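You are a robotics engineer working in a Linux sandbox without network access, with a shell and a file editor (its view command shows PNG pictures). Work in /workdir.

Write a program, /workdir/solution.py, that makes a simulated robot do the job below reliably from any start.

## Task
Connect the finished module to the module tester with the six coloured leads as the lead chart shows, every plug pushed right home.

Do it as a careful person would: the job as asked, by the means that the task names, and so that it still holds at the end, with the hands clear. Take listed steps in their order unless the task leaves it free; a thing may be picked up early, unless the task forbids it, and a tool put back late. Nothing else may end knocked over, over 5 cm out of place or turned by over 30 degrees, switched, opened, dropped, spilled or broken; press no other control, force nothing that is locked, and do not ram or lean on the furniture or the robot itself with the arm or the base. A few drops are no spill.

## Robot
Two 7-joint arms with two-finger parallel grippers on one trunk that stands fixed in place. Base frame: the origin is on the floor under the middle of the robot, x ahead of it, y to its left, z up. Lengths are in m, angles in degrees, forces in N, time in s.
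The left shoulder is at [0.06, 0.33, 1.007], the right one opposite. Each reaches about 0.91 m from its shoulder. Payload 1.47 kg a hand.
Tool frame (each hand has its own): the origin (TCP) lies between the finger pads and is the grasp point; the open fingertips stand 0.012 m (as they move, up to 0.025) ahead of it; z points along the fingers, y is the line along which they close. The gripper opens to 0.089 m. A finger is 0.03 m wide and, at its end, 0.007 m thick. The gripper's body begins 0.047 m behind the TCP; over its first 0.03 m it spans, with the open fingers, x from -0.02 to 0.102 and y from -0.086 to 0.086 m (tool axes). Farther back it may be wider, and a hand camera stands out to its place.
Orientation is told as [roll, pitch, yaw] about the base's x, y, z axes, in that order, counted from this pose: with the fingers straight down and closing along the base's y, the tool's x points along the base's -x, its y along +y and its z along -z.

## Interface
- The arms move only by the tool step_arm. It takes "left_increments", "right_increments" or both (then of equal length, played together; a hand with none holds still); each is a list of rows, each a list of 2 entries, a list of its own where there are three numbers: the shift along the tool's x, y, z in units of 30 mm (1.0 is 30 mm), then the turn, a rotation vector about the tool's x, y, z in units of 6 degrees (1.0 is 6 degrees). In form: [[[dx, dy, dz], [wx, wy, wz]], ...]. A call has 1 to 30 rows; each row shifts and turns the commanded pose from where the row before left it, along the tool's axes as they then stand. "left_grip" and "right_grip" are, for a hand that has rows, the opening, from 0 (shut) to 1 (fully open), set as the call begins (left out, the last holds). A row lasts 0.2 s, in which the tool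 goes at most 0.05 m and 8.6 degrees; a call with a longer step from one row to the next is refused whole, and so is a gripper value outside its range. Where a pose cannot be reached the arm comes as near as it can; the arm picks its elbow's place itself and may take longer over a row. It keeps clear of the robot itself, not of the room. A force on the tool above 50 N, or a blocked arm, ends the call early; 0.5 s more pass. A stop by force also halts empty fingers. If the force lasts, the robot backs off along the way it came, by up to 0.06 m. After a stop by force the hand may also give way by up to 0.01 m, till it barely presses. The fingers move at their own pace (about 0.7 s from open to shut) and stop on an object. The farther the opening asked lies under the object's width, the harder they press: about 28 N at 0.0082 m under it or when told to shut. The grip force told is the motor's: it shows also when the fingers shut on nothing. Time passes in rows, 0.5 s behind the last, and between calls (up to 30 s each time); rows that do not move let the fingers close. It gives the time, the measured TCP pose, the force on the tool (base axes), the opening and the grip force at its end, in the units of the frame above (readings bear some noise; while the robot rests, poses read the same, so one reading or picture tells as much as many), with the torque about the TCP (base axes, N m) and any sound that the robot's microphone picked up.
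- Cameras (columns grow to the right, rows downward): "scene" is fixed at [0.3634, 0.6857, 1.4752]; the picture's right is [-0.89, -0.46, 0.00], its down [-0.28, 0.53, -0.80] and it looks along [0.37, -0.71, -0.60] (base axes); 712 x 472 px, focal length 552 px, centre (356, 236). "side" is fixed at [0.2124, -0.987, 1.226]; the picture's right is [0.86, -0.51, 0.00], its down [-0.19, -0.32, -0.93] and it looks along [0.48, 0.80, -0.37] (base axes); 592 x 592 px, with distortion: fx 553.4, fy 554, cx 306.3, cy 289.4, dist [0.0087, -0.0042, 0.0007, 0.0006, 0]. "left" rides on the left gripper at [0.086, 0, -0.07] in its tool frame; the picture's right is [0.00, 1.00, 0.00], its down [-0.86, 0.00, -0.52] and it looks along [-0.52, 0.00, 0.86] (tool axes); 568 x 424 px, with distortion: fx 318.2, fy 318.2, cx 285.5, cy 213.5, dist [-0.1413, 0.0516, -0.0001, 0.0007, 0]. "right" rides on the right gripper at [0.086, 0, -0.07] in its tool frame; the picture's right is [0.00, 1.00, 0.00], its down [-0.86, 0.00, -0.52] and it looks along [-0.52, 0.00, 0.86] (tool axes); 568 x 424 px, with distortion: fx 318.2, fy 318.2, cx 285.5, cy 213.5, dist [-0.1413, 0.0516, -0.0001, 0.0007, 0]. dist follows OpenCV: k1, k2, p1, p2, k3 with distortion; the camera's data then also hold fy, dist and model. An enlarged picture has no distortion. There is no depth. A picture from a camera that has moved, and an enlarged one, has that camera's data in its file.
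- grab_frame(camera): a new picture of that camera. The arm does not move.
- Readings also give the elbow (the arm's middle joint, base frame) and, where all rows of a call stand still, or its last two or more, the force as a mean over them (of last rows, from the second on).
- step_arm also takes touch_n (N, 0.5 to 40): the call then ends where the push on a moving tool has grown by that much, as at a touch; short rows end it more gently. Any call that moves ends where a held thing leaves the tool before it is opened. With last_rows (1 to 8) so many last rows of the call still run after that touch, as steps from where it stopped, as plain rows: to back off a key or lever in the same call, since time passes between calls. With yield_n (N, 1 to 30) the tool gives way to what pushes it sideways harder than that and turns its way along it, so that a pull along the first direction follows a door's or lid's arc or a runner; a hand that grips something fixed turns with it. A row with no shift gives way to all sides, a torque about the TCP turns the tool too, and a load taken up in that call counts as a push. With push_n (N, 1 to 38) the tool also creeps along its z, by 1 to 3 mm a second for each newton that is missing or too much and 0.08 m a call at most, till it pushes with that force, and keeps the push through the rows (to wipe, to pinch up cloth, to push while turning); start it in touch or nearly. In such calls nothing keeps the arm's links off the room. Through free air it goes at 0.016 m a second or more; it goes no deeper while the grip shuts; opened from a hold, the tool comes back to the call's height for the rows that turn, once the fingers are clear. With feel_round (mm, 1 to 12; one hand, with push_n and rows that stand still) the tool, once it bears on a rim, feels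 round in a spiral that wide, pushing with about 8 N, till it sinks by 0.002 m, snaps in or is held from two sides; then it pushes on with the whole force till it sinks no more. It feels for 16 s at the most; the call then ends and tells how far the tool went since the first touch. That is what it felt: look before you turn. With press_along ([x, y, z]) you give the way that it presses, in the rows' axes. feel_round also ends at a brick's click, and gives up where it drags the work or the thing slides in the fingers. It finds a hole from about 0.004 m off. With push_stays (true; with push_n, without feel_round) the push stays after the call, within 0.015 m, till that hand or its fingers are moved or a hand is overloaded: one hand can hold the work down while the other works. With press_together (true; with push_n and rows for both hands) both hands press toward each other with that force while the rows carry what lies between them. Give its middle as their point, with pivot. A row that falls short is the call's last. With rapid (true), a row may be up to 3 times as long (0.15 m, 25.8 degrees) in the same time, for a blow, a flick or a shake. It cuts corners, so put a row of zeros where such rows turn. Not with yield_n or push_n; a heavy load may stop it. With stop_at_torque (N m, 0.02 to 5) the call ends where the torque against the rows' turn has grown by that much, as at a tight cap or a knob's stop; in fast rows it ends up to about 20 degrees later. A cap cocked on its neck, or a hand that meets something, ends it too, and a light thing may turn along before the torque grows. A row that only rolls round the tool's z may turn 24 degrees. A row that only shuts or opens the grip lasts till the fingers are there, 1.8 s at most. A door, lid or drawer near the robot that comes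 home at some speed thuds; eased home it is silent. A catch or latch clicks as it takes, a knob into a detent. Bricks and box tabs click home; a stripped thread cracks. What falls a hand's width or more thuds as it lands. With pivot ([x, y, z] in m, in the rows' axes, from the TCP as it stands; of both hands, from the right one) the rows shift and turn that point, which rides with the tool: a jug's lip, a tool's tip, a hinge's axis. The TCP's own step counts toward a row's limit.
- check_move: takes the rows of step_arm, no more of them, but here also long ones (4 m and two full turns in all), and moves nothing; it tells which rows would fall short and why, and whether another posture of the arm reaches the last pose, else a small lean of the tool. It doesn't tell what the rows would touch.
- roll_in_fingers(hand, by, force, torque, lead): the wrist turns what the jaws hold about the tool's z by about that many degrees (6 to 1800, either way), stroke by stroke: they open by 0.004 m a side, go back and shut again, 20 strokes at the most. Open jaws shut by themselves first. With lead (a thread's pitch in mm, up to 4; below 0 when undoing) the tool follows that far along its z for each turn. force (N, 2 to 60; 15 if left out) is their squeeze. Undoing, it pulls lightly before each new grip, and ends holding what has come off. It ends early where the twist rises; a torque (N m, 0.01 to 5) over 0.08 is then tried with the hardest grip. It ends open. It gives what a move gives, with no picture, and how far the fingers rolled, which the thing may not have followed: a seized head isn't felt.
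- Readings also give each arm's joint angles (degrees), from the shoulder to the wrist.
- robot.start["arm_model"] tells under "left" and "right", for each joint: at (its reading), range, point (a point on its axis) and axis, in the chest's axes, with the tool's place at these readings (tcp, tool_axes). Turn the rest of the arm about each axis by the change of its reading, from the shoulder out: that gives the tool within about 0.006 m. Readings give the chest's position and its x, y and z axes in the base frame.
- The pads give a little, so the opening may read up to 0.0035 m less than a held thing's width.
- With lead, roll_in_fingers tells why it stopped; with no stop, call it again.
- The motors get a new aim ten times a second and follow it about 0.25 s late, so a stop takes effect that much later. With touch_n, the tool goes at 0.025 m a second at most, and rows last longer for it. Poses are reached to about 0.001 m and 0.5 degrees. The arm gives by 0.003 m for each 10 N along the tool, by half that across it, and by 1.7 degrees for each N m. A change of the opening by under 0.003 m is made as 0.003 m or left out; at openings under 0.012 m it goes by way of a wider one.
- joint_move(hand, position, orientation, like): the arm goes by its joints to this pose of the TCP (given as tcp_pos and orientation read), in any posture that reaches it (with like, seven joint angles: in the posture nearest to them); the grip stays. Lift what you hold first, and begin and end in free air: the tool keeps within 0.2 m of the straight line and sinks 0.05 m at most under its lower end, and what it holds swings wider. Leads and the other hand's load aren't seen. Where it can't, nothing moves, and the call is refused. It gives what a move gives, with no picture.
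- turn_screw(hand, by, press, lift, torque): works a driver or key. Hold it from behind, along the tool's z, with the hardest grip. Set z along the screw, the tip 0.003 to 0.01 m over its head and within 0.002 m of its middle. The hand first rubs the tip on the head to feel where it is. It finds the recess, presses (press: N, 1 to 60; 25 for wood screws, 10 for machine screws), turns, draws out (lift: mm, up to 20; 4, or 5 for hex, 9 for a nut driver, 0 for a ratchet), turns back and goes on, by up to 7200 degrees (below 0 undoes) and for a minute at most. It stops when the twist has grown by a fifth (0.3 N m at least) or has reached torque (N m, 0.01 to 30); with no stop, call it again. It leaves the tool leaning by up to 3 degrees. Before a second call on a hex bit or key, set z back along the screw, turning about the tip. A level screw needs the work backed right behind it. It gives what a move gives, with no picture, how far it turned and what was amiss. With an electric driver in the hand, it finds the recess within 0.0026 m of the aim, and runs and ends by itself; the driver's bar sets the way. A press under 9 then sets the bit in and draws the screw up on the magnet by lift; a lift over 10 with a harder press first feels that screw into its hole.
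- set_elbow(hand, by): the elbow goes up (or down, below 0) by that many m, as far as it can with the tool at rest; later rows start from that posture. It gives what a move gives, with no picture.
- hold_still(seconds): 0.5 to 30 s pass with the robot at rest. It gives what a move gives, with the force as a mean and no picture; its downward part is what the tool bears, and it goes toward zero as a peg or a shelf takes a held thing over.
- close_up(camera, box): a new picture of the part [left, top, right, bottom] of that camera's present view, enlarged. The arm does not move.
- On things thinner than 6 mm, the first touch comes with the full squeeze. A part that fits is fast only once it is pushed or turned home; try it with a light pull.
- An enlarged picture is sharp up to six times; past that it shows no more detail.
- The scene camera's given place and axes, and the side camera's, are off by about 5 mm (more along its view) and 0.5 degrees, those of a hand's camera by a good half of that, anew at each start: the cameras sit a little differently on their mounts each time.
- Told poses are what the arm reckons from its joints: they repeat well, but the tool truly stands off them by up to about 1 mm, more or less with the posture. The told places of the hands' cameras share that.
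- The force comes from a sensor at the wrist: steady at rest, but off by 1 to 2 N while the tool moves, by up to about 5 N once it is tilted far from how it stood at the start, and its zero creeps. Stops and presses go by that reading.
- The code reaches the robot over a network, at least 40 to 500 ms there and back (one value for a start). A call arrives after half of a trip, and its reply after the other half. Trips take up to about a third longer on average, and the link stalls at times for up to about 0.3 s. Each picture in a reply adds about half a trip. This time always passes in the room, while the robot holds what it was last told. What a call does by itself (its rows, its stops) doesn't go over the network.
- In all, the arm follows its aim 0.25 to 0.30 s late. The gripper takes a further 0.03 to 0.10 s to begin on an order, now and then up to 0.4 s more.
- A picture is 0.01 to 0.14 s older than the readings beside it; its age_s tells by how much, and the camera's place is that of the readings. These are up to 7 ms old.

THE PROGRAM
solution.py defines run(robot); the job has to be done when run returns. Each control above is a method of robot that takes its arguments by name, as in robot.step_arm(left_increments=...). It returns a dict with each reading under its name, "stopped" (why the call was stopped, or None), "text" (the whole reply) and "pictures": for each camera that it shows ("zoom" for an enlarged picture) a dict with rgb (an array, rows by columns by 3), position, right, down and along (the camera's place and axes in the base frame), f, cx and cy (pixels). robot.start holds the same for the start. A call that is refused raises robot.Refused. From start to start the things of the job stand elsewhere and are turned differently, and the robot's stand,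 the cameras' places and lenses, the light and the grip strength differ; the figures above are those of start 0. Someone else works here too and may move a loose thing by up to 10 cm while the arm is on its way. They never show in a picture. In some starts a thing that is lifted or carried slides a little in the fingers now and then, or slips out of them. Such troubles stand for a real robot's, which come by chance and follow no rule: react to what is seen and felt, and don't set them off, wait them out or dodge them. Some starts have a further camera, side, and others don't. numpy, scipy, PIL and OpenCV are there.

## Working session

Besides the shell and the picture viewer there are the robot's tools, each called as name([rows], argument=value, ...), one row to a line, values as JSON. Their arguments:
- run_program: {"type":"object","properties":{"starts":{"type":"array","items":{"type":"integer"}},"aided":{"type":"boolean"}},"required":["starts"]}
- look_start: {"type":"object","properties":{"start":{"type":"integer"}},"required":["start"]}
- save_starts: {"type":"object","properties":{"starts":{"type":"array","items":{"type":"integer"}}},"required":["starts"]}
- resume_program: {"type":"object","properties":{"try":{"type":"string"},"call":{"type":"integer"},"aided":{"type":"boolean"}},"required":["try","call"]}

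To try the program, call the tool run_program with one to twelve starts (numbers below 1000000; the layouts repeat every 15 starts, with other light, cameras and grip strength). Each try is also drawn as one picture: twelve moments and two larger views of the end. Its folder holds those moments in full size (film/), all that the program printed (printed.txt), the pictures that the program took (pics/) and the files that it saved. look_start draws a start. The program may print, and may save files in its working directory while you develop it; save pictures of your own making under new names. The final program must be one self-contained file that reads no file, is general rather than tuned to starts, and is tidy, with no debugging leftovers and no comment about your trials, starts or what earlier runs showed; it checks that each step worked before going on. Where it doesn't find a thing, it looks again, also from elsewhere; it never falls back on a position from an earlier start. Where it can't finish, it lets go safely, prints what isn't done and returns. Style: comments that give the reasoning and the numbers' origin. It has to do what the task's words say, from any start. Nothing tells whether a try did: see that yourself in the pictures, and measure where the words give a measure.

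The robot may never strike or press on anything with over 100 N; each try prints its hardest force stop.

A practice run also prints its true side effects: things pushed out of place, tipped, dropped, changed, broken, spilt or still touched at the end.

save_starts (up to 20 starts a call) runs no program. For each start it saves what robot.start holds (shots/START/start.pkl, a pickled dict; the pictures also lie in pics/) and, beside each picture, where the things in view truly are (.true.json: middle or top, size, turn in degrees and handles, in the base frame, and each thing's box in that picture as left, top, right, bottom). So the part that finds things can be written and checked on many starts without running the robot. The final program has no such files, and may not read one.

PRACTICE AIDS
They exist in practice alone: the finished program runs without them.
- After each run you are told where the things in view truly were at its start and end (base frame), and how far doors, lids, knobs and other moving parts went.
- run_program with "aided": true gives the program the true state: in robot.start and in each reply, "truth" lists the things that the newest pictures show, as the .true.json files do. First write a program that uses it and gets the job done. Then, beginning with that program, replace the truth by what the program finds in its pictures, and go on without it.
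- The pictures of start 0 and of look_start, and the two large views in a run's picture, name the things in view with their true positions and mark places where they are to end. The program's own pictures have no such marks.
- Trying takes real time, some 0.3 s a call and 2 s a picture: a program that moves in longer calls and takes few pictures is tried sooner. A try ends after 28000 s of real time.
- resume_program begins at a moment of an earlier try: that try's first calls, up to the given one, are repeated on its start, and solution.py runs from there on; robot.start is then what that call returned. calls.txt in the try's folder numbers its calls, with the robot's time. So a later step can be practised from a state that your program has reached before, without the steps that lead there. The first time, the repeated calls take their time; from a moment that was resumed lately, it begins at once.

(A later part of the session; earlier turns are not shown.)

```bash
cd /workdir; ls; wc -l src/*.py; cat src/a_base.py
```

```text
dev.py
dv.py
lay.py
layouts.pkl
lg.py
lib0.py
mk.sh
mont.py
pics
runs
shots
solution.py
src
start0
t1.py
t2.py
t3.py
t4.py
t5.py
t6.py
t7.py
t8.py
v
  215 src/a_base.py
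  120 src/b_boxes.py
  252 src/c_plugs.py
  176 src/d_plan.py
  412 src/e_job.py
   20 src/t_survey.py
   21 src/z_debug.py
 1216 total
"""Connect the battery module to the module tester with the six test leads."""
from collections import Counter
from itertools import chain, islice, permutations, product

import cv2
import numpy as np
from scipy.optimize import least_squares
from scipy.spatial.transform import Rotation

# The lead chart: colour -> (module socket, tester socket).
CHART = {"black": ("B-", "COM"), "blue": ("B1", "V1"), "green": ("B2", "V2"),
         "yellow": ("B3", "V3"), "red": ("B+", "V4"), "white": ("NTC", "TEMP")}
# The socket labels as printed on the two fronts, from left to right.
LABELS = {"module": ("B-", "B1", "B2", "B3", "B+", "NTC"),
          "tester": ("TEMP", "COM", "V1", "V2", "V3", "V4")}

# Sizes of the equipment (m), measured in calibrated close pictures.
PITCH = 0.038            # from socket to socket
SOCKET_HEIGHT = 0.045    # socket axis over the bench
RING_RADIUS, HOLE_RADIUS = 0.009, 0.0025
PLUG_RADIUS = 0.0075
BODY_HALF = 0.015        # the plug's body is 30 mm long; its middle is the plug's origin
PIN_TIP = 0.031          # the pin stands 16 mm out of the body

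WIDE_OPEN = 0.089
UP = np.array([0.0, 0.0, 1.0])
FINGERS_DOWN = np.diag([-1.0, 1.0, -1.0])


class Trouble(Exception):
    """A step did not work; whoever catches this looks again or gives up."""


def heading(yaw):
    return np.array([np.cos(np.radians(yaw)), np.sin(np.radians(yaw)), 0.0])


def bearing(vector):
    return np.degrees(np.arctan2(vector[1], vector[0]))


def wrap(angle, middle=0.0):
    return (angle - middle + 180.0) % 360.0 - 180.0 + middle


def pose(position, yaw, tilt, lean=0.0):
    """A hand pose. Yaw is not wrapped, so it also tells which way round the wrist is wound.

    At a positive tilt the fingers point along the yaw's heading and the camera trails low; lean
    turns the hand about that heading.
    """
    return np.array([*position, yaw, tilt, lean])


def axes_of(hand_pose):
    yaw, tilt, lean = hand_pose[3:]
    return Rotation.from_euler("ZXY", [yaw, lean, -tilt], degrees=True).as_matrix() @ FINGERS_DOWN


def shifted(hand_pose, shift):
    return hand_pose + np.r_[shift, 0.0, 0.0, 0.0]


class View:
    """One picture with its camera, corrected by the camera's offset on its mount."""

    def __init__(self, picture, offset):
        self.rgb = picture["rgb"].astype(np.float32)
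        told = Rotation.from_matrix(np.column_stack([picture[k] for k in ("right", "down", "along")]))
        self.at = picture["position"] + told.apply(offset[:3])
        self.axes = (told * Rotation.from_rotvec(offset[3:])).as_matrix()
        self.focal = np.array([picture["f"], picture.get("fy", picture["f"])])
        self.centre = np.array([picture["cx"], picture["cy"]])
        self.dist = np.array(picture.get("dist", np.zeros(5)), float)

    def project(self, points):
        """Pixels of points; what lies behind the camera or far outside its view lands off the picture."""
        local = (np.asarray(points) - self.at) @ self.axes
        x, y = np.moveaxis(local[..., :2] / np.maximum(local[..., 2:], 1e-4), -1, 0)
        k1, k2, p1, p2, k3 = self.dist
        r2 = np.minimum(x * x + y * y, 2.0)
        radial = 1 + r2 * (k1 + r2 * (k2 + r2 * k3))
        bent = np.stack([x * radial + 2 * p1 * x * y + p2 * (r2 + 2 * x * x),
                         y * radial + 2 * p2 * x * y + p1 * (r2 + 2 * y * y)], -1)
        return np.clip(bent * self.focal + self.centre, -5000, 5000)

    def sample(self, pixels, image=None):
        image = self.rgb if image is None else image
        return cv2.remap(image, np.float32(pixels), None, cv2.INTER_LINEAR)


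class Arm:
    """One arm, with the pose it was last sent to and the calibration of its camera."""

    # Elbow up, clear of the bench, wrist wound so that it can turn freely toward the middle.
    PARK_JOINTS = [-17, -13, 0, 125, 0, 68, -137]

    def __init__(self, robot, name):
        self.robot, self.name = robot, name
        self.side = 1 if name == "left" else -1
        self.shoulder = np.array(robot.start["chest position"]) + robot.start["arm_model"][name]["point"][0]
        self.park_pose = pose([0.45, 0.45 * self.side, 1.0], 60 * self.side, 0)
        self.camera_offset = np.zeros(6)
        self.reply = robot.start
        self.aim = self.measured(0.0)
        self.parked = False
        self.first_picture = robot.start["pictures"][name]
        self.mount = {key: (self.first_picture[key] - self.aim[:3] * (key == "position")) @ axes_of(self.aim)
                      for key in ("position", "right", "down", "along")}

    def read(self, what):
        return self.reply[f"{self.name}_{what}"]

    def measured(self, near_yaw):
        turn = Rotation.from_euler("xyz", self.read("orientation"), degrees=True)
        yaw, lean, pitch = turn.as_euler("ZXY", degrees=True)
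        return np.array([*self.read("tcp_pos"), wrap(yaw, near_yaw), -pitch, lean])

    def trace(self, path, step, turn):
        """The poses, one a row, from the present aim through the path's corners."""
        poses = [self.aim]
        for corner in path:
            change = corner - poses[-1]
            count = max(np.linalg.norm(change[:3]) / step, np.linalg.norm(change[3:]) / turn, 1)
            poses += list(np.linspace(poses[-1], corner, int(np.ceil(count)) + 1)[1:])
        return poses

    @staticmethod
    def rows(poses):
        """Rows for step_arm: shifts in units of 30 mm, turns in units of 6 degrees."""
        rows = []
        for a, b in zip(poses, poses[1:]):
            turn = Rotation.from_matrix(axes_of(a).T @ axes_of(b)).as_rotvec(degrees=True)
            rows.append([((b - a)[:3] @ axes_of(a) / 0.03).tolist(), (turn / 6).tolist()])
        return rows

    def reaches(self, hand_pose):
        """A quick test from the link lengths: the wrist lies 0.247 m behind the TCP and 0.076 m off
        the tool's axis, and gets 0.64 m from the shoulder."""
        fingers = axes_of(hand_pose)[:, 2]
        wrist = hand_pose[:3] - 0.247 * fingers - self.shoulder
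        along = wrist @ fingers
        return np.hypot(along, np.linalg.norm(wrist - along * fingers) - 0.076) < 0.637

    def wound(self, yaw, position):
        """This yaw as the wrist reaches it from the park posture. Its end stop lies some 30 degrees
        to the inside of the line from the shoulder."""
        return wrap(yaw, bearing(position - self.shoulder) + 152 * self.side)

    def can_follow(self, path):
        rows = self.rows(self.trace(path, 0.6, 40.0))
        try:
            return "every row is in reach" in self.robot.check_move(**{f"{self.name}_increments": rows})["text"]
        except self.robot.Refused:
            return False

    def send(self, poses, **options):
        """One call of step_arm. Later rows count from the pose then read, so errors do not add up."""
        self.parked = False
        try:
            self.reply = self.robot.step_arm(**{f"{self.name}_increments": self.rows([self.aim, *poses])}, **options)
        except self.robot.Refused as refusal:
            raise Trouble(f"the {self.name} arm refused a move: {refusal}")
        self.aim = self.measured((self.aim[3] + poses[-1][3]) / 2)

    def go(self, *path, step=0.04, opening=None, settle=0, **options):
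        """Follow the path, then rest for so many rows. Tells whether the whole of it was run."""
        poses = self.trace([*path, *[path[-1]] * settle], step, 7.0)
        if opening is not None:
            options[f"{self.name}_grip"] = opening / WIDE_OPEN
        while len(poses) > 1:
            self.send(poses[1:31], **options)
            # The arm gives 3 mm for each 10 N, so only a larger miss means that it fell short.
            give = 0.005 + 0.0004 * np.linalg.norm(self.read("ft_force"))
            miss = self.aim - poses[:31][-1]
            if self.reply["stopped"] or np.linalg.norm(miss[:3]) > give or np.abs(miss[3:]).max() > 3:
                return False
            poses = self.trace(poses[31:], 1.001 * step, 7.01)
        return True

    def must_go(self, *path, **options):
        if not self.go(*path, **options):
            raise Trouble(f"the {self.name} arm did not get there ({self.reply['stopped'] or 'out of reach'})")

    def grip(self, opening):
        self.go(self.aim, opening=opening)
        return self.read("width")

    def reset_posture(self):
        """From a place well clear of the bench: go by the joints to the known park posture."""
        try:
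            self.reply = self.robot.joint_move(hand=self.name, position=self.park_pose[:3].tolist(),
                                               orientation=[0, 0, float(self.park_pose[3])], like=self.PARK_JOINTS)
        except self.robot.Refused as refusal:
            raise Trouble(f"the {self.name} arm cannot be parked: {refusal}")
        self.aim = self.measured(self.park_pose[3])
        self.parked = True

    def picture(self, box=None):
        if box is None:
            return self.robot.grab_frame(camera=self.name)["pictures"][self.name]
        return self.robot.close_up(camera=self.name, box=box)["pictures"]["zoom"]

    def look(self):
        return View(self.picture(), self.camera_offset)

    def look_at(self, point, radius):
        """An enlarged picture of what lies within radius of a point."""
        axes = axes_of(self.aim)
        camera = View({**self.first_picture, **{key: axes @ self.mount[key] for key in ("right", "down", "along")},
                       "position": self.aim[:3] + axes @ self.mount["position"]}, self.camera_offset)
        size = np.array(camera.rgb.shape[1::-1])
        half = min(radius * camera.focal[0] / np.linalg.norm(point - camera.at), size[1] / 2 - 1)
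        middle = np.clip(camera.project(point), half, size - half)
        return View(self.picture(np.r_[middle - half, middle + half].astype(int).tolist()), self.camera_offset)
```

```bash
cd /workdir; cat src/c_plugs.py src/d_plan.py
```

```text
# ---------------------------------------------------------------- seeing the plugs

# Tint (log red/green, log blue/green) of the leads, counted from the bench's brown so that a
# camera's colour cast drops out. Black and white share the tint of grey.
TINTS = {"blue": (-0.65, 0.79), "green": (-0.86, -0.35), "yellow": (0.03, -1.2), "red": (0.85, 0.12)}
GREY_TINT = (-0.14, 0.18)

# The plug's three convex parts, each as (place along the axis, radius): cone, body and pin.
PLUG_PARTS = (((-0.025, 0.0028), (-0.015, 0.0042)),
              ((-0.015, 0.0064), (-0.0141, 0.0074), (0.0145, 0.0074), (0.015, 0.0069)),
              ((0.015, 0.002), (0.028, 0.002), (0.030, 0.0014), (PIN_TIP, 0.0004)))
CELL = 0.001             # of the maps of the bench seen from above


def ramp(value, low, high):
    return np.clip((value - low) / (high - low), 0, 1)


def tint_and_light(rgb):
    logs = np.log(rgb + 5)
    return logs[..., [0, 2]] - logs[..., 1:2], logs.mean(-1)


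def colour_maps(view, bench_tint):
    """For the bench and for each lead colour, how much each pixel looks like it (0 to 1)."""
    tint, light = tint_and_light(cv2.GaussianBlur(view.rgb, (0, 0), 0.8))
    calm = tint_and_light(cv2.GaussianBlur(view.rgb, (0, 0), 1.5))[0] - bench_tint
    tint = tint - bench_tint
    maps = {"bench": ramp(np.linalg.norm(calm, axis=-1), 0.15, 0.09)}
    for colour, own in TINTS.items():
        share = tint @ own / np.dot(own, own)
        aside = np.abs(tint @ (own[1], -own[0])) / np.dot(own, own)
        least = 0.4 if colour == "blue" else 0.25          # grey lies a quarter of the way to blue
        maps[colour] = ramp(share, least, least + 0.3) * ramp(aside / np.maximum(share, 0.01), 0.55, 0.35)
    # A shadow keeps the bench's tint, so it is not taken for black; light is judged against the bench nearby.
    weight = np.float32(maps["bench"]) + 1e-3
    size = (int(view.focal[0] / 5),) * 2                   # about 50 mm of the bench, enlarged or not
    lit, share = (cv2.blur(cv2.blur(image, size), size) for image in (weight * light, weight))
    light = light - lit / share
    grey = ramp(np.linalg.norm(calm - GREY_TINT, axis=-1), 0.20, 0.12)
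    maps["black"] = grey * ramp(light, 0.1, -0.1)
    maps["white"] = grey * ramp(light, 0.1, 0.3)
    return {name: np.float32(image) for name, image in maps.items()}


class Plug:
    """A plug: the middle of its body, and the yaw and the rise (degrees) of the way its pin points."""

    def __init__(self, colour, centre, yaw, rise=0.0):
        self.colour, self.centre, self.yaw, self.rise = colour, np.asarray(centre), yaw, rise
        self.axes = Rotation.from_euler("ZY", [yaw, -rise], degrees=True).as_matrix()
        self.along = self.axes[:, 0]
        self.tip = self.centre + PIN_TIP * self.along
        self.trust = 1.6         # what a plug that is clearly seen gets
        self.fresh = True        # nothing has been moved since it was seen

    def moved(self, by):
        """Shifted along, across and up its own axes, and turned in yaw and rise."""
        return Plug(self.colour, self.centre + self.axes @ by[:3], self.yaw + by[3], self.rise + by[4])

    def is_near(self, other, distance):
        return np.linalg.norm(self.centre - other.centre) < distance

    def place(self, points):
        return self.centre + points @ self.axes.T


def outline(view, plug):
    """Points on the plug's outline in this view (in the plug's axes), and their outward normals in pixels."""
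    angles = np.linspace(0, 2 * np.pi, 32, endpoint=False)
    hulls = []
    for part in PLUG_PARTS:
        points = np.vstack([np.column_stack([np.full(32, s), r * np.cos(angles), r * np.sin(angles)])
                            for s, r in part])
        pixels = np.float32(view.project(plug.place(points)))
        order = cv2.convexHull(pixels, returnPoints=False)[:, 0]
        hulls.append((points[order], pixels[order]))
    rim, normals, parts = [], [], []
    for part, (points, pixels) in enumerate(hulls):
        others = [other for _, other in hulls if other is not pixels]
        for a, b, p, q in zip(points, np.roll(points, -1, 0), pixels, np.roll(pixels, -1, 0)):
            normal = np.array([q[1] - p[1], p[0] - q[0]]) / np.linalg.norm(q - p)
            normal *= np.sign(normal @ (p - pixels.mean(0)))
            count = max(1, round(np.linalg.norm(b - a) / 0.0015))
            for share in (np.arange(count) + 0.5) / count:
                at = (p + share * (q - p)).tolist()
                if all(cv2.pointPolygonTest(other, at, True) < -2 for other in others):
                    rim.append(a + share * (b - a))
                    normals.append(normal)
                    parts.append(part)
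    return np.array(rim), np.array(normals), np.array(parts)


def contrast(view, pixels, normals):
    """How much the colour changes across these pixels.

    The root evens out light and shade; hue counts threefold, since shadows have edges but no hue.
    """
    soft = np.sqrt(cv2.GaussianBlur(view.rgb, (0, 0), 1.2))
    soft += 2 * (soft - soft.mean(-1, keepdims=True))
    return np.linalg.norm(view.sample(pixels - 2 * normals, soft) - view.sample(pixels + 2 * normals, soft), axis=-1) / 2


def slide_plug(view, plug, alongs, rises=(0.0,)):
    """Of all these shifts of the plug, the one whose outline meets most edges, and how clearly.

    The long sides look the same at any shift, so only the parts of the outline that face along
    the plug count: the shoulders, the front and the pin's tip.
    """
    rim, normals, _ = outline(view, plug)
    ahead = view.project(plug.tip) - view.project(plug.centre)
    weights = np.abs(normals @ ahead) / np.linalg.norm(ahead) + 0.1
    shifted_plugs = [plug.moved(np.array([along, 0, 0, 0, rise])) for along in alongs for rise in rises]
    pixels = view.project(np.array([each.place(rim) for each in shifted_plugs]))
    scores = np.sqrt(np.minimum(contrast(view, pixels, normals), 1.5)) @ weights / weights.sum()
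    scores -= 0.008 * np.array([abs(each.rise - plug.rise) for each in shifted_plugs])      # in doubt, not turned
    return shifted_plugs[scores.argmax()], scores.max() - np.median(scores)


def find_edges(view, own, plug, span):
    """Seek the true edge within span (m) of each point of the plug's outline.

    A wide search follows the map of the plug's own colour, which other things' edges cannot
    mislead; the last, narrow one takes the sharpest change of any colour, and includes the pin.
    """
    rim, normals, parts = outline(view, plug)
    scale = view.focal[0] / ((plug.centre - view.at) @ view.axes[:, 2])      # pixels a metre
    steps = np.linspace(-span, span, 41)
    pixels = view.project(plug.place(rim))
    lines = pixels[:, None] + steps[:, None] * scale * normals[:, None]
    if span > 0.0012:
        gap = max(0.0006 * scale, 1.0) * normals[:, None]
        strength = (view.sample(lines - gap, own) - view.sample(lines + gap, own)) * (parts < 2)[:, None]
    else:
        strength = contrast(view, lines, normals[:, None])
    best = np.argmax(strength * (1 - 0.4 * (steps / span) ** 2), axis=1)
    each = np.arange(len(rim))
    weights = ramp(strength[each, best], 0.2, 0.6) * (best > 0) * (best < 40)
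    return rim, normals / scale, lines[each, best], weights


def fit_plug(view, guess, spread, own=None):
    """Fit the plug's outline to a picture; without the map of its own colour, only from within 1 mm.

    spread is how far off the guess may be: along, across, up (m), yaw and rise (degrees).
    Gives the plug and the share of its outline that lies on a true edge.
    """
    spread, change = np.array(spread), np.zeros(5)
    for span in (0.007, 0.005, 0.003, 0.002) * (own is not None) + (0.0009, 0.0009):
        rim, normals, found, weights = find_edges(view, own, guess.moved(change * spread), span)

        def misses(x):
            return ((view.project(guess.moved(x * spread).place(rim)) - found) * normals).sum(1)

        def misfit(x):
            # Neighbouring points err together, hence the halved weight; stray edges count ever less.
            error = misses(x) / (span / 4)
            return np.r_[0.5 * weights * np.sign(error) * np.sqrt(np.log1p(error ** 2)), x]

        change = least_squares(misfit, change, max_nfev=12).x
    on_edge = (weights > 0.3) & (np.abs(misses(change)) < 0.0004)
    return guess.moved(change * spread), on_edge.mean()


def filling(view, own, plug):
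    """How much of the plug's body shows its colour."""
    along, across = np.meshgrid(np.linspace(-0.012, 0.012, 9), np.linspace(-0.004, 0.004, 5))
    inside = np.stack([along, across, 0 * along], -1)
    return view.sample(view.project(plug.place(inside)), own).mean()


def patches(angle, *rectangles):
    """A kernel that averages over rectangles (from, to along; from, to across; mm) turned by angle."""
    x, y = np.mgrid[-46:47, -46:47]
    along, across = x * np.cos(angle) + y * np.sin(angle), y * np.cos(angle) - x * np.sin(angle)
    kernel = sum((a <= along) & (along <= b) & (c <= across) & (across <= d) for a, b, c, d in rectangles)
    return np.float32(kernel / kernel.sum())


class BenchMap:
    """A picture redrawn as the bench seen from above, at the height of a lying plug's axis."""

    def __init__(self, view, maps, hidden, middle, half_size):
        steps = np.arange(-half_size, half_size, CELL)
        self.points = middle + np.stack([*np.meshgrid(steps, steps, indexing="ij"), np.zeros([len(steps)] * 2)], -1)
        pixels = view.project(self.points)
        # Beyond 60 degrees from straight down a plug is too far drawn out to be told by its shape.
        steep = np.linalg.norm(self.points - view.at, axis=-1) < 2 * (view.at[2] - middle[2])
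        self.seen = view.sample(pixels, np.float32(~hidden)) * steep
        # The grey floor and the bench's metal rim would pass for black and white: keep to the brown top.
        top = np.uint8(cv2.blur(view.sample(pixels, maps["bench"]) * self.seen, (9, 9)) > 0.8)
        if top.any():
            cv2.fillConvexPoly(top, cv2.convexHull(cv2.findNonZero(top)), 1)
        self.maps = {name: view.sample(pixels, image) * self.seen * (top if name in ("black", "white") else 1)
                     for name, image in maps.items()}

    def shows(self, plug):
        """Whether the whole of the plug's place, and the start of its cord, is in view."""
        cells = np.round((plug.centre + np.outer((-0.035, 0, 0.02), plug.along) - self.points[0, 0])[:, :2] / CELL)
        return bool(np.all((0 <= cells) & (cells < len(self.seen))) and self.seen[tuple(np.int32(cells.T))].min() > 0.5)

    def plugs(self, colour):
        """The plugs of one colour that lie here, each with its score; a clear one gets about 1.1.

        A plug is a patch of its colour as large as the body, with bench about it, that ends
        bluntly on the pin's side and runs on as a cord on the other.
        """
        own = self.maps[colour]
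        solid = cv2.blur(own, (9, 9)) > 0.6                # cords are too thin to pass this
        cut = np.pad(np.stack([own, self.maps["bench"], self.seen]), ((0, 0), (46, 46), (46, 46)))
        solid &= cv2.blur(self.maps["bench"], (51, 51)) > 0.2
        rows, columns = np.nonzero(solid[::2, ::2])
        if len(rows) == 0:
            return []
        windows = np.lib.stride_tricks.sliding_window_view(cut, (93, 93), (1, 2))
        scores = []
        for first in range(0, len(rows), 200):
            near = windows[:, 2 * rows[first:first + 200], 2 * columns[first:first + 200]].reshape(3, -1, 93 * 93)
            (body, left, right, nose, cord), (*_, bench), (shown, *_) = (
                np.moveaxis((layer @ kernels).reshape(len(layer), 36, -1), -1, 0)
                for layer, kernels in zip(near, (PLUG_KERNELS, BENCH_KERNELS, SEEN_KERNELS)))
            score = body - 0.3 * (left + right) - 0.7 * nose + 0.4 * np.minimum(cord, 0.4)
            scores.append(score * (body > 0.55) * (bench > 0.3) * (shown > 0.85))
        scores = np.vstack(scores)
        found = []
        for k in np.argsort(-scores.max(1)):
            centre = self.points[2 * rows[k], 2 * columns[k]]
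            if scores[k].max() < 0.7:
                break
            if all(abs((centre - p.centre) @ p.axes[:, 1]) > 0.014 or abs((centre - p.centre) @ p.along) > 0.048
                   for _, p in found):
                found.append((scores[k].max(), Plug(colour, centre, wrap(10.0 * scores[k].argmax()))))
        return found

    def lies_over(self, upper, lower):
        """The area (cells) in which one lead's cord fills a gap in the other's."""
        top, under = (np.uint8(self.maps[colour] > 0.4) for colour in (upper, lower))
        bridged = cv2.morphologyEx(under, cv2.MORPH_CLOSE, np.uint8(disc(7, 7, 1) > 0.5))
        return int((bridged & top & ~under).sum())


def kernels(*zones):
    """For each of 36 yaws, one flat averaging kernel a zone."""
    return np.column_stack([patches(np.radians(10 * k), *zone).ravel() for k in range(36) for zone in zones])


PLUG_KERNELS = kernels([(-14, 14, -6, 6)], [(-14, 14, 11, 16)], [(-14, 14, -16, -11)],
                       [(21, 30, -8, -4), (21, 30, 4, 8), (36, 44, -4, 4)], [(-44, -20, -4, 4)])
BENCH_KERNELS = kernels([(-25, 25, 12, 22), (-25, 25, -22, -12)])
SEEN_KERNELS = kernels([(-30, 25, -8, 8)])


# ---------------------------------------------------------------- planning the moves

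FINGERTIP, FINGER_HALF, FINGER_THICK = 0.0248, 0.015, 0.007   # nearly shut: ahead of the TCP; half width
GRASP_OPENING = 0.020    # 2.5 mm to spare on each side of a plug
LOOK_OPENING = 0.045     # wide enough to see a plug between the fingers
CARRY_HEIGHT = 0.075     # of a carried plug over the bench: it clears the seated ones by 15 mm
TRAVEL_HEIGHT = 0.19     # of the empty hand's TCP: its fingertips clear the module by 45 mm
HOVER = 0.06             # the fingertips wait so far over a plug for the last look


def hand_hull(opening):
    """Points on the hand (tool frame), from its outline in front and side pictures.

    Each part is a row of cross sections: x from, x to, half width, z.
    """
    half = opening / 2
    parts = (((-0.015, 0.015, half + 0.007, FINGERTIP), (-0.015, 0.015, half + 0.014, 0.017),
              (-0.016, 0.016, half + 0.018, -0.022)),                                              # fingers
             ((-0.008, 0.008, half + 0.018, -0.022), (-0.008, 0.008, 0.053 + 0.44 * opening, -0.043),
              (-0.008, 0.008, 0.052, -0.072)),                                                     # knuckles
             ((-0.022, 0.03, 0.048, -0.047), (-0.036, 0.036, 0.052, -0.085),
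              (-0.04, 0.04, 0.046, -0.15), (-0.06, 0.06, 0.06, -0.3)),                             # body, wrist
             ((-0.057, -0.03, 0.018, -0.087), (-0.057, -0.03, 0.018, -0.13)),                      # front block
             ((0.07, 0.112, 0.022, -0.062), (0.03, 0.112, 0.022, -0.1)))                           # camera
    sections = np.vstack([np.linspace(a, b, 5) for part in parts for a, b in zip(part, part[1:])])
    return np.array([(x, y * width, z) for first, last, width, z in sections
                     for x in np.linspace(first, last, 3) for y in (-1, 0, 1)])


class Station:
    """The things that stand fixed: the bench's top, the two boxes, the chart, and the seated plugs."""

    def __init__(self, module, tester):
        self.boxes = {"module": module, "tester": tester}
        self.top = (module.middle[2] + tester.middle[2]) / 2 - SOCKET_HEIGHT
        self.gap = (module.sockets[-1] + tester.sockets[0]) / 2
        # Plugs travel along this x: a carried pin stays clear of the seated plugs' ends.
        self.lane = min(module.sockets[:, 0].min(), tester.sockets[:, 0].min()) - 0.085
        self.seated = set()      # of (colour, kind of box)
        # Each solid: a point on the socket axis' height, a yaw, and its extent (inward, left, up) from there.
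        self.fixed = [(tester.middle, tester.yaw, (0, -0.118, -0.045), (0.205, 0.118, 0.047)),
                      (module.middle, module.yaw, (0, -0.118, -0.045), (0.04, 0.118, 0.04)),
                      (module.middle, module.yaw, (0.04, -0.115, -0.045), (0.25, 0.115, 0.073)),
                      (self.gap, 0.0, (0.28, -0.26, -0.045), (0.4, 0.26, 0.45))]

    def home(self, colour, kind):
        """The plug as it sits when pushed right home: its body's front against the socket."""
        box = self.boxes[kind]
        return Plug(colour, box.socket(CHART[colour][kind == "tester"]) - BODY_HALF * box.inward, box.yaw)

    def solids(self):
        plugs = [self.home(*end) for end in self.seated]
        return self.fixed + [(p.centre, p.yaw, (-0.03, -0.008, -0.008), (BODY_HALF, 0.008, 0.008)) for p in plugs]

    def clearance(self, points):
        gaps = []
        for origin, yaw, low, high in self.solids():
            local = (points - origin) @ np.column_stack([heading(yaw), heading(yaw + 90), UP])
            gaps.append(np.linalg.norm(np.maximum(np.maximum(low - local, local - high), 0), axis=-1).min())
        return min(gaps)

    def room(self, path, hull):
        """The least clearance of the hull's points (tool frame) as the hand follows the path."""
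        poses = np.vstack([path[0], *[np.linspace(a, b, 7)[1:] for a, b in zip(path, path[1:])]])
        return self.clearance(np.vstack([each[:3] + hull @ axes_of(each).T for each in poses]))

    def hidden(self, view, arm):
        """The pixels that show a solid or a finger, and so not the bench."""
        mask = np.zeros(view.rgb.shape[:2], np.uint8)
        shapes = [origin + np.array(list(product(*zip(low, high)))) @ np.array([heading(yaw), heading(yaw + 90), UP])
                  for origin, yaw, low, high in self.solids()]
        half = arm.read("width") / 2
        tip = FINGERTIP - 0.013 * (half / 0.0445) ** 2       # the fingers draw back as they open
        for side in (-1, 1):
            finger = np.array([(x, side * (half + y), z) for x in (-0.016, 0.016)
                               for y, z in ((0, tip), (0.014, tip), (0, -0.05), (0.045, -0.05))])
            shapes.append(arm.aim[:3] + finger @ axes_of(arm.aim).T)
        for corners in shapes:
            if np.all((corners - view.at) @ view.axes[:, 2] > 0.01):
                cv2.fillConvexPoly(mask, cv2.convexHull(np.int32(view.project(corners))), 1)
        return cv2.dilate(mask, np.ones((5, 5), np.uint8)) > 0

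    def resting_places(self, colour):
        """Where a plug may be laid down, its pin toward the boxes: before the sockets, the gap and the ends."""
        module, tester = self.boxes.values()
        rows = [(self.gap, (module.yaw + tester.yaw) / 2)]
        rows += [(box.middle + side * k * PITCH * box.left, box.yaw)
                 for box, side in ((module, 1), (tester, -1)) for k in np.arange(-2.5, 6)]
        taken = [self.home(*end).centre for end in self.seated]
        return [Plug(colour, [*(point - back * heading(yaw))[:2], self.top + PLUG_RADIUS], yaw)
                for point, yaw in rows for back in (0.055, 0.075)
                if all(abs(point[1] - other[1]) > 0.025 for other in taken)]


class Grip:
    """A way to take a lying plug and to bring it to a goal.

    backward: the hand faces against the pin, which lets it tilt far and so reach far.
    lean: about the plug's axis, to keep the knuckles off a box that stands beside the plug.
    """

    def __init__(self, arm, plug, backward, tilt, lean, to_insert):
        self.arm, self.plug, self.backward, self.tilt, self.lean = arm, plug, backward, tilt, lean
        self.to_insert = to_insert
        self.yaw = arm.wound(plug.yaw + 180 * backward, plug.centre)
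        # The fingers go down until their lowest corner meets the bench, so far past the plug's axis:
        slant, slope = np.radians(abs(lean)), np.radians(max(abs(tilt), 1))
        depth = (PLUG_RADIUS - (GRASP_OPENING / 2 + FINGER_THICK) * np.sin(slant)) / np.cos(slant)
        if to_insert:            # the body's front must stand 6 mm out of the fingers
            ahead = 2 * FINGER_HALF * np.cos(slope) - BODY_HALF + 0.006
        else:                    # the stretch where the pads touch the body is centred on it
            overlap = max(depth, 0.002)
            ahead = (min(overlap / np.tan(slope), 2 * FINGER_HALF) - overlap * np.tan(slope)) / 2
        sign = 1 if tilt >= 0 else -1
        self.held = (np.array([sign * FINGER_HALF, 0, FINGERTIP])      # the plug's middle in the tool frame
                     + np.array([sign * ahead, 0, depth]) @ axes_of(pose(np.zeros(3), 0, tilt)))
        self.down = axes_of(pose(np.zeros(3), self.yaw, 0, lean))[:, 2]
        self.grasp = self.hand_for(plug.centre, self.yaw, tilt, lean)
        self.hover = shifted(self.grasp, -HOVER * self.down)

    def hand_for(self, centre, yaw, tilt, lean=0.0):
        """The hand's pose that puts the held plug's middle at centre."""
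        turned = pose(np.zeros(3), yaw, tilt, lean)
        return shifted(turned, centre - axes_of(turned) @ self.held)

    def hand_at(self, goal, shift=0.0):
        return self.hand_for(goal.centre + shift, self.yaw + wrap(goal.yaw - self.plug.yaw), self.tilt)

    def carry(self, station, goal):
        """From the grasp: up the way the fingers came, back to the lane, along it, and on to the goal."""
        height = station.top + CARRY_HEIGHT
        raised = self.plug.centre + self.down * (height - self.plug.centre[2]) / self.down[2]
        path = [shifted(self.grasp, raised - self.plug.centre)]
        if raised[0] > station.lane + 0.03:
            path.append(self.hand_for([station.lane, raised[1], height], self.yaw, self.tilt, self.lean))
        back = max((goal.centre[0] - station.lane) / goal.along[0], 0.095 if self.to_insert else 0.0)
        lift = (height - goal.centre[2]) * UP
        path.append(self.hand_at(goal, lift - back * goal.along))
        if self.to_insert:
            path[-1][4] = self.tilt - 18     # the pin dips, so that the camera sees the plug against the bench
            return path + [self.hand_at(goal, -0.03 * goal.along), self.hand_at(goal)]
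        return path + [self.hand_at(goal, lift), self.hand_at(goal)]

    def hull(self):
        """The shut hand with the plug in it."""
        along = heading(180 * self.backward) @ axes_of(pose(np.zeros(3), 0, self.tilt))
        return np.vstack([hand_hull(2 * PLUG_RADIUS), self.held + np.outer([-0.025, BODY_HALF, PIN_TIP], along)])

    def is_clear(self, station):
        return (station.room([self.hover, self.grasp], hand_hull(GRASP_OPENING)) > 0.003
                and station.room([self.hover], hand_hull(LOOK_OPENING)) > 0.003)

    def gets_to(self, station, goal):
        path = self.carry(station, goal)
        return (all(self.arm.reaches(each) and abs(self.arm.wound(each[3], each[:3]) - each[3]) < 1 for each in path)
                and station.room(path[:-1], self.hull()) > 0.005
                and station.room(path[-2:], hand_hull(GRASP_OPENING)) > 0.002)


def grips(station, arms, plug, to_insert):
    """The grips that are in reach and clear of the boxes, the firmest first."""
    if to_insert:
        ways, leans = [(False, tilt) for tilt in (10, 16, 4)], (0, 7)
    else:
        ways = [(False, tilt) for tilt in (10, 0, -10, 20)] + [(True, tilt) for tilt in (0, 10, -10, -20, -30, -40, -50)]
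        leans = (0, 7, 12, 16, 20, 23, 26, 29)
    found = []
    for arm, (backward, tilt) in product(arms, ways):
        options = (Grip(arm, plug, backward, tilt, side * lean, to_insert) for lean in leans for side in (1, -1))
        grip = next((g for g in options if arm.reaches(g.grasp) and arm.reaches(g.hover) and g.is_clear(station)), None)
        if grip:
            found.append(grip)
    return sorted(found, key=lambda g: 2 * abs(g.lean) + 0.3 * abs(g.tilt - 10 * to_insert) + 4 * g.backward
                  + 20 * abs(g.arm.shoulder[1] - plug.centre[1]))
```

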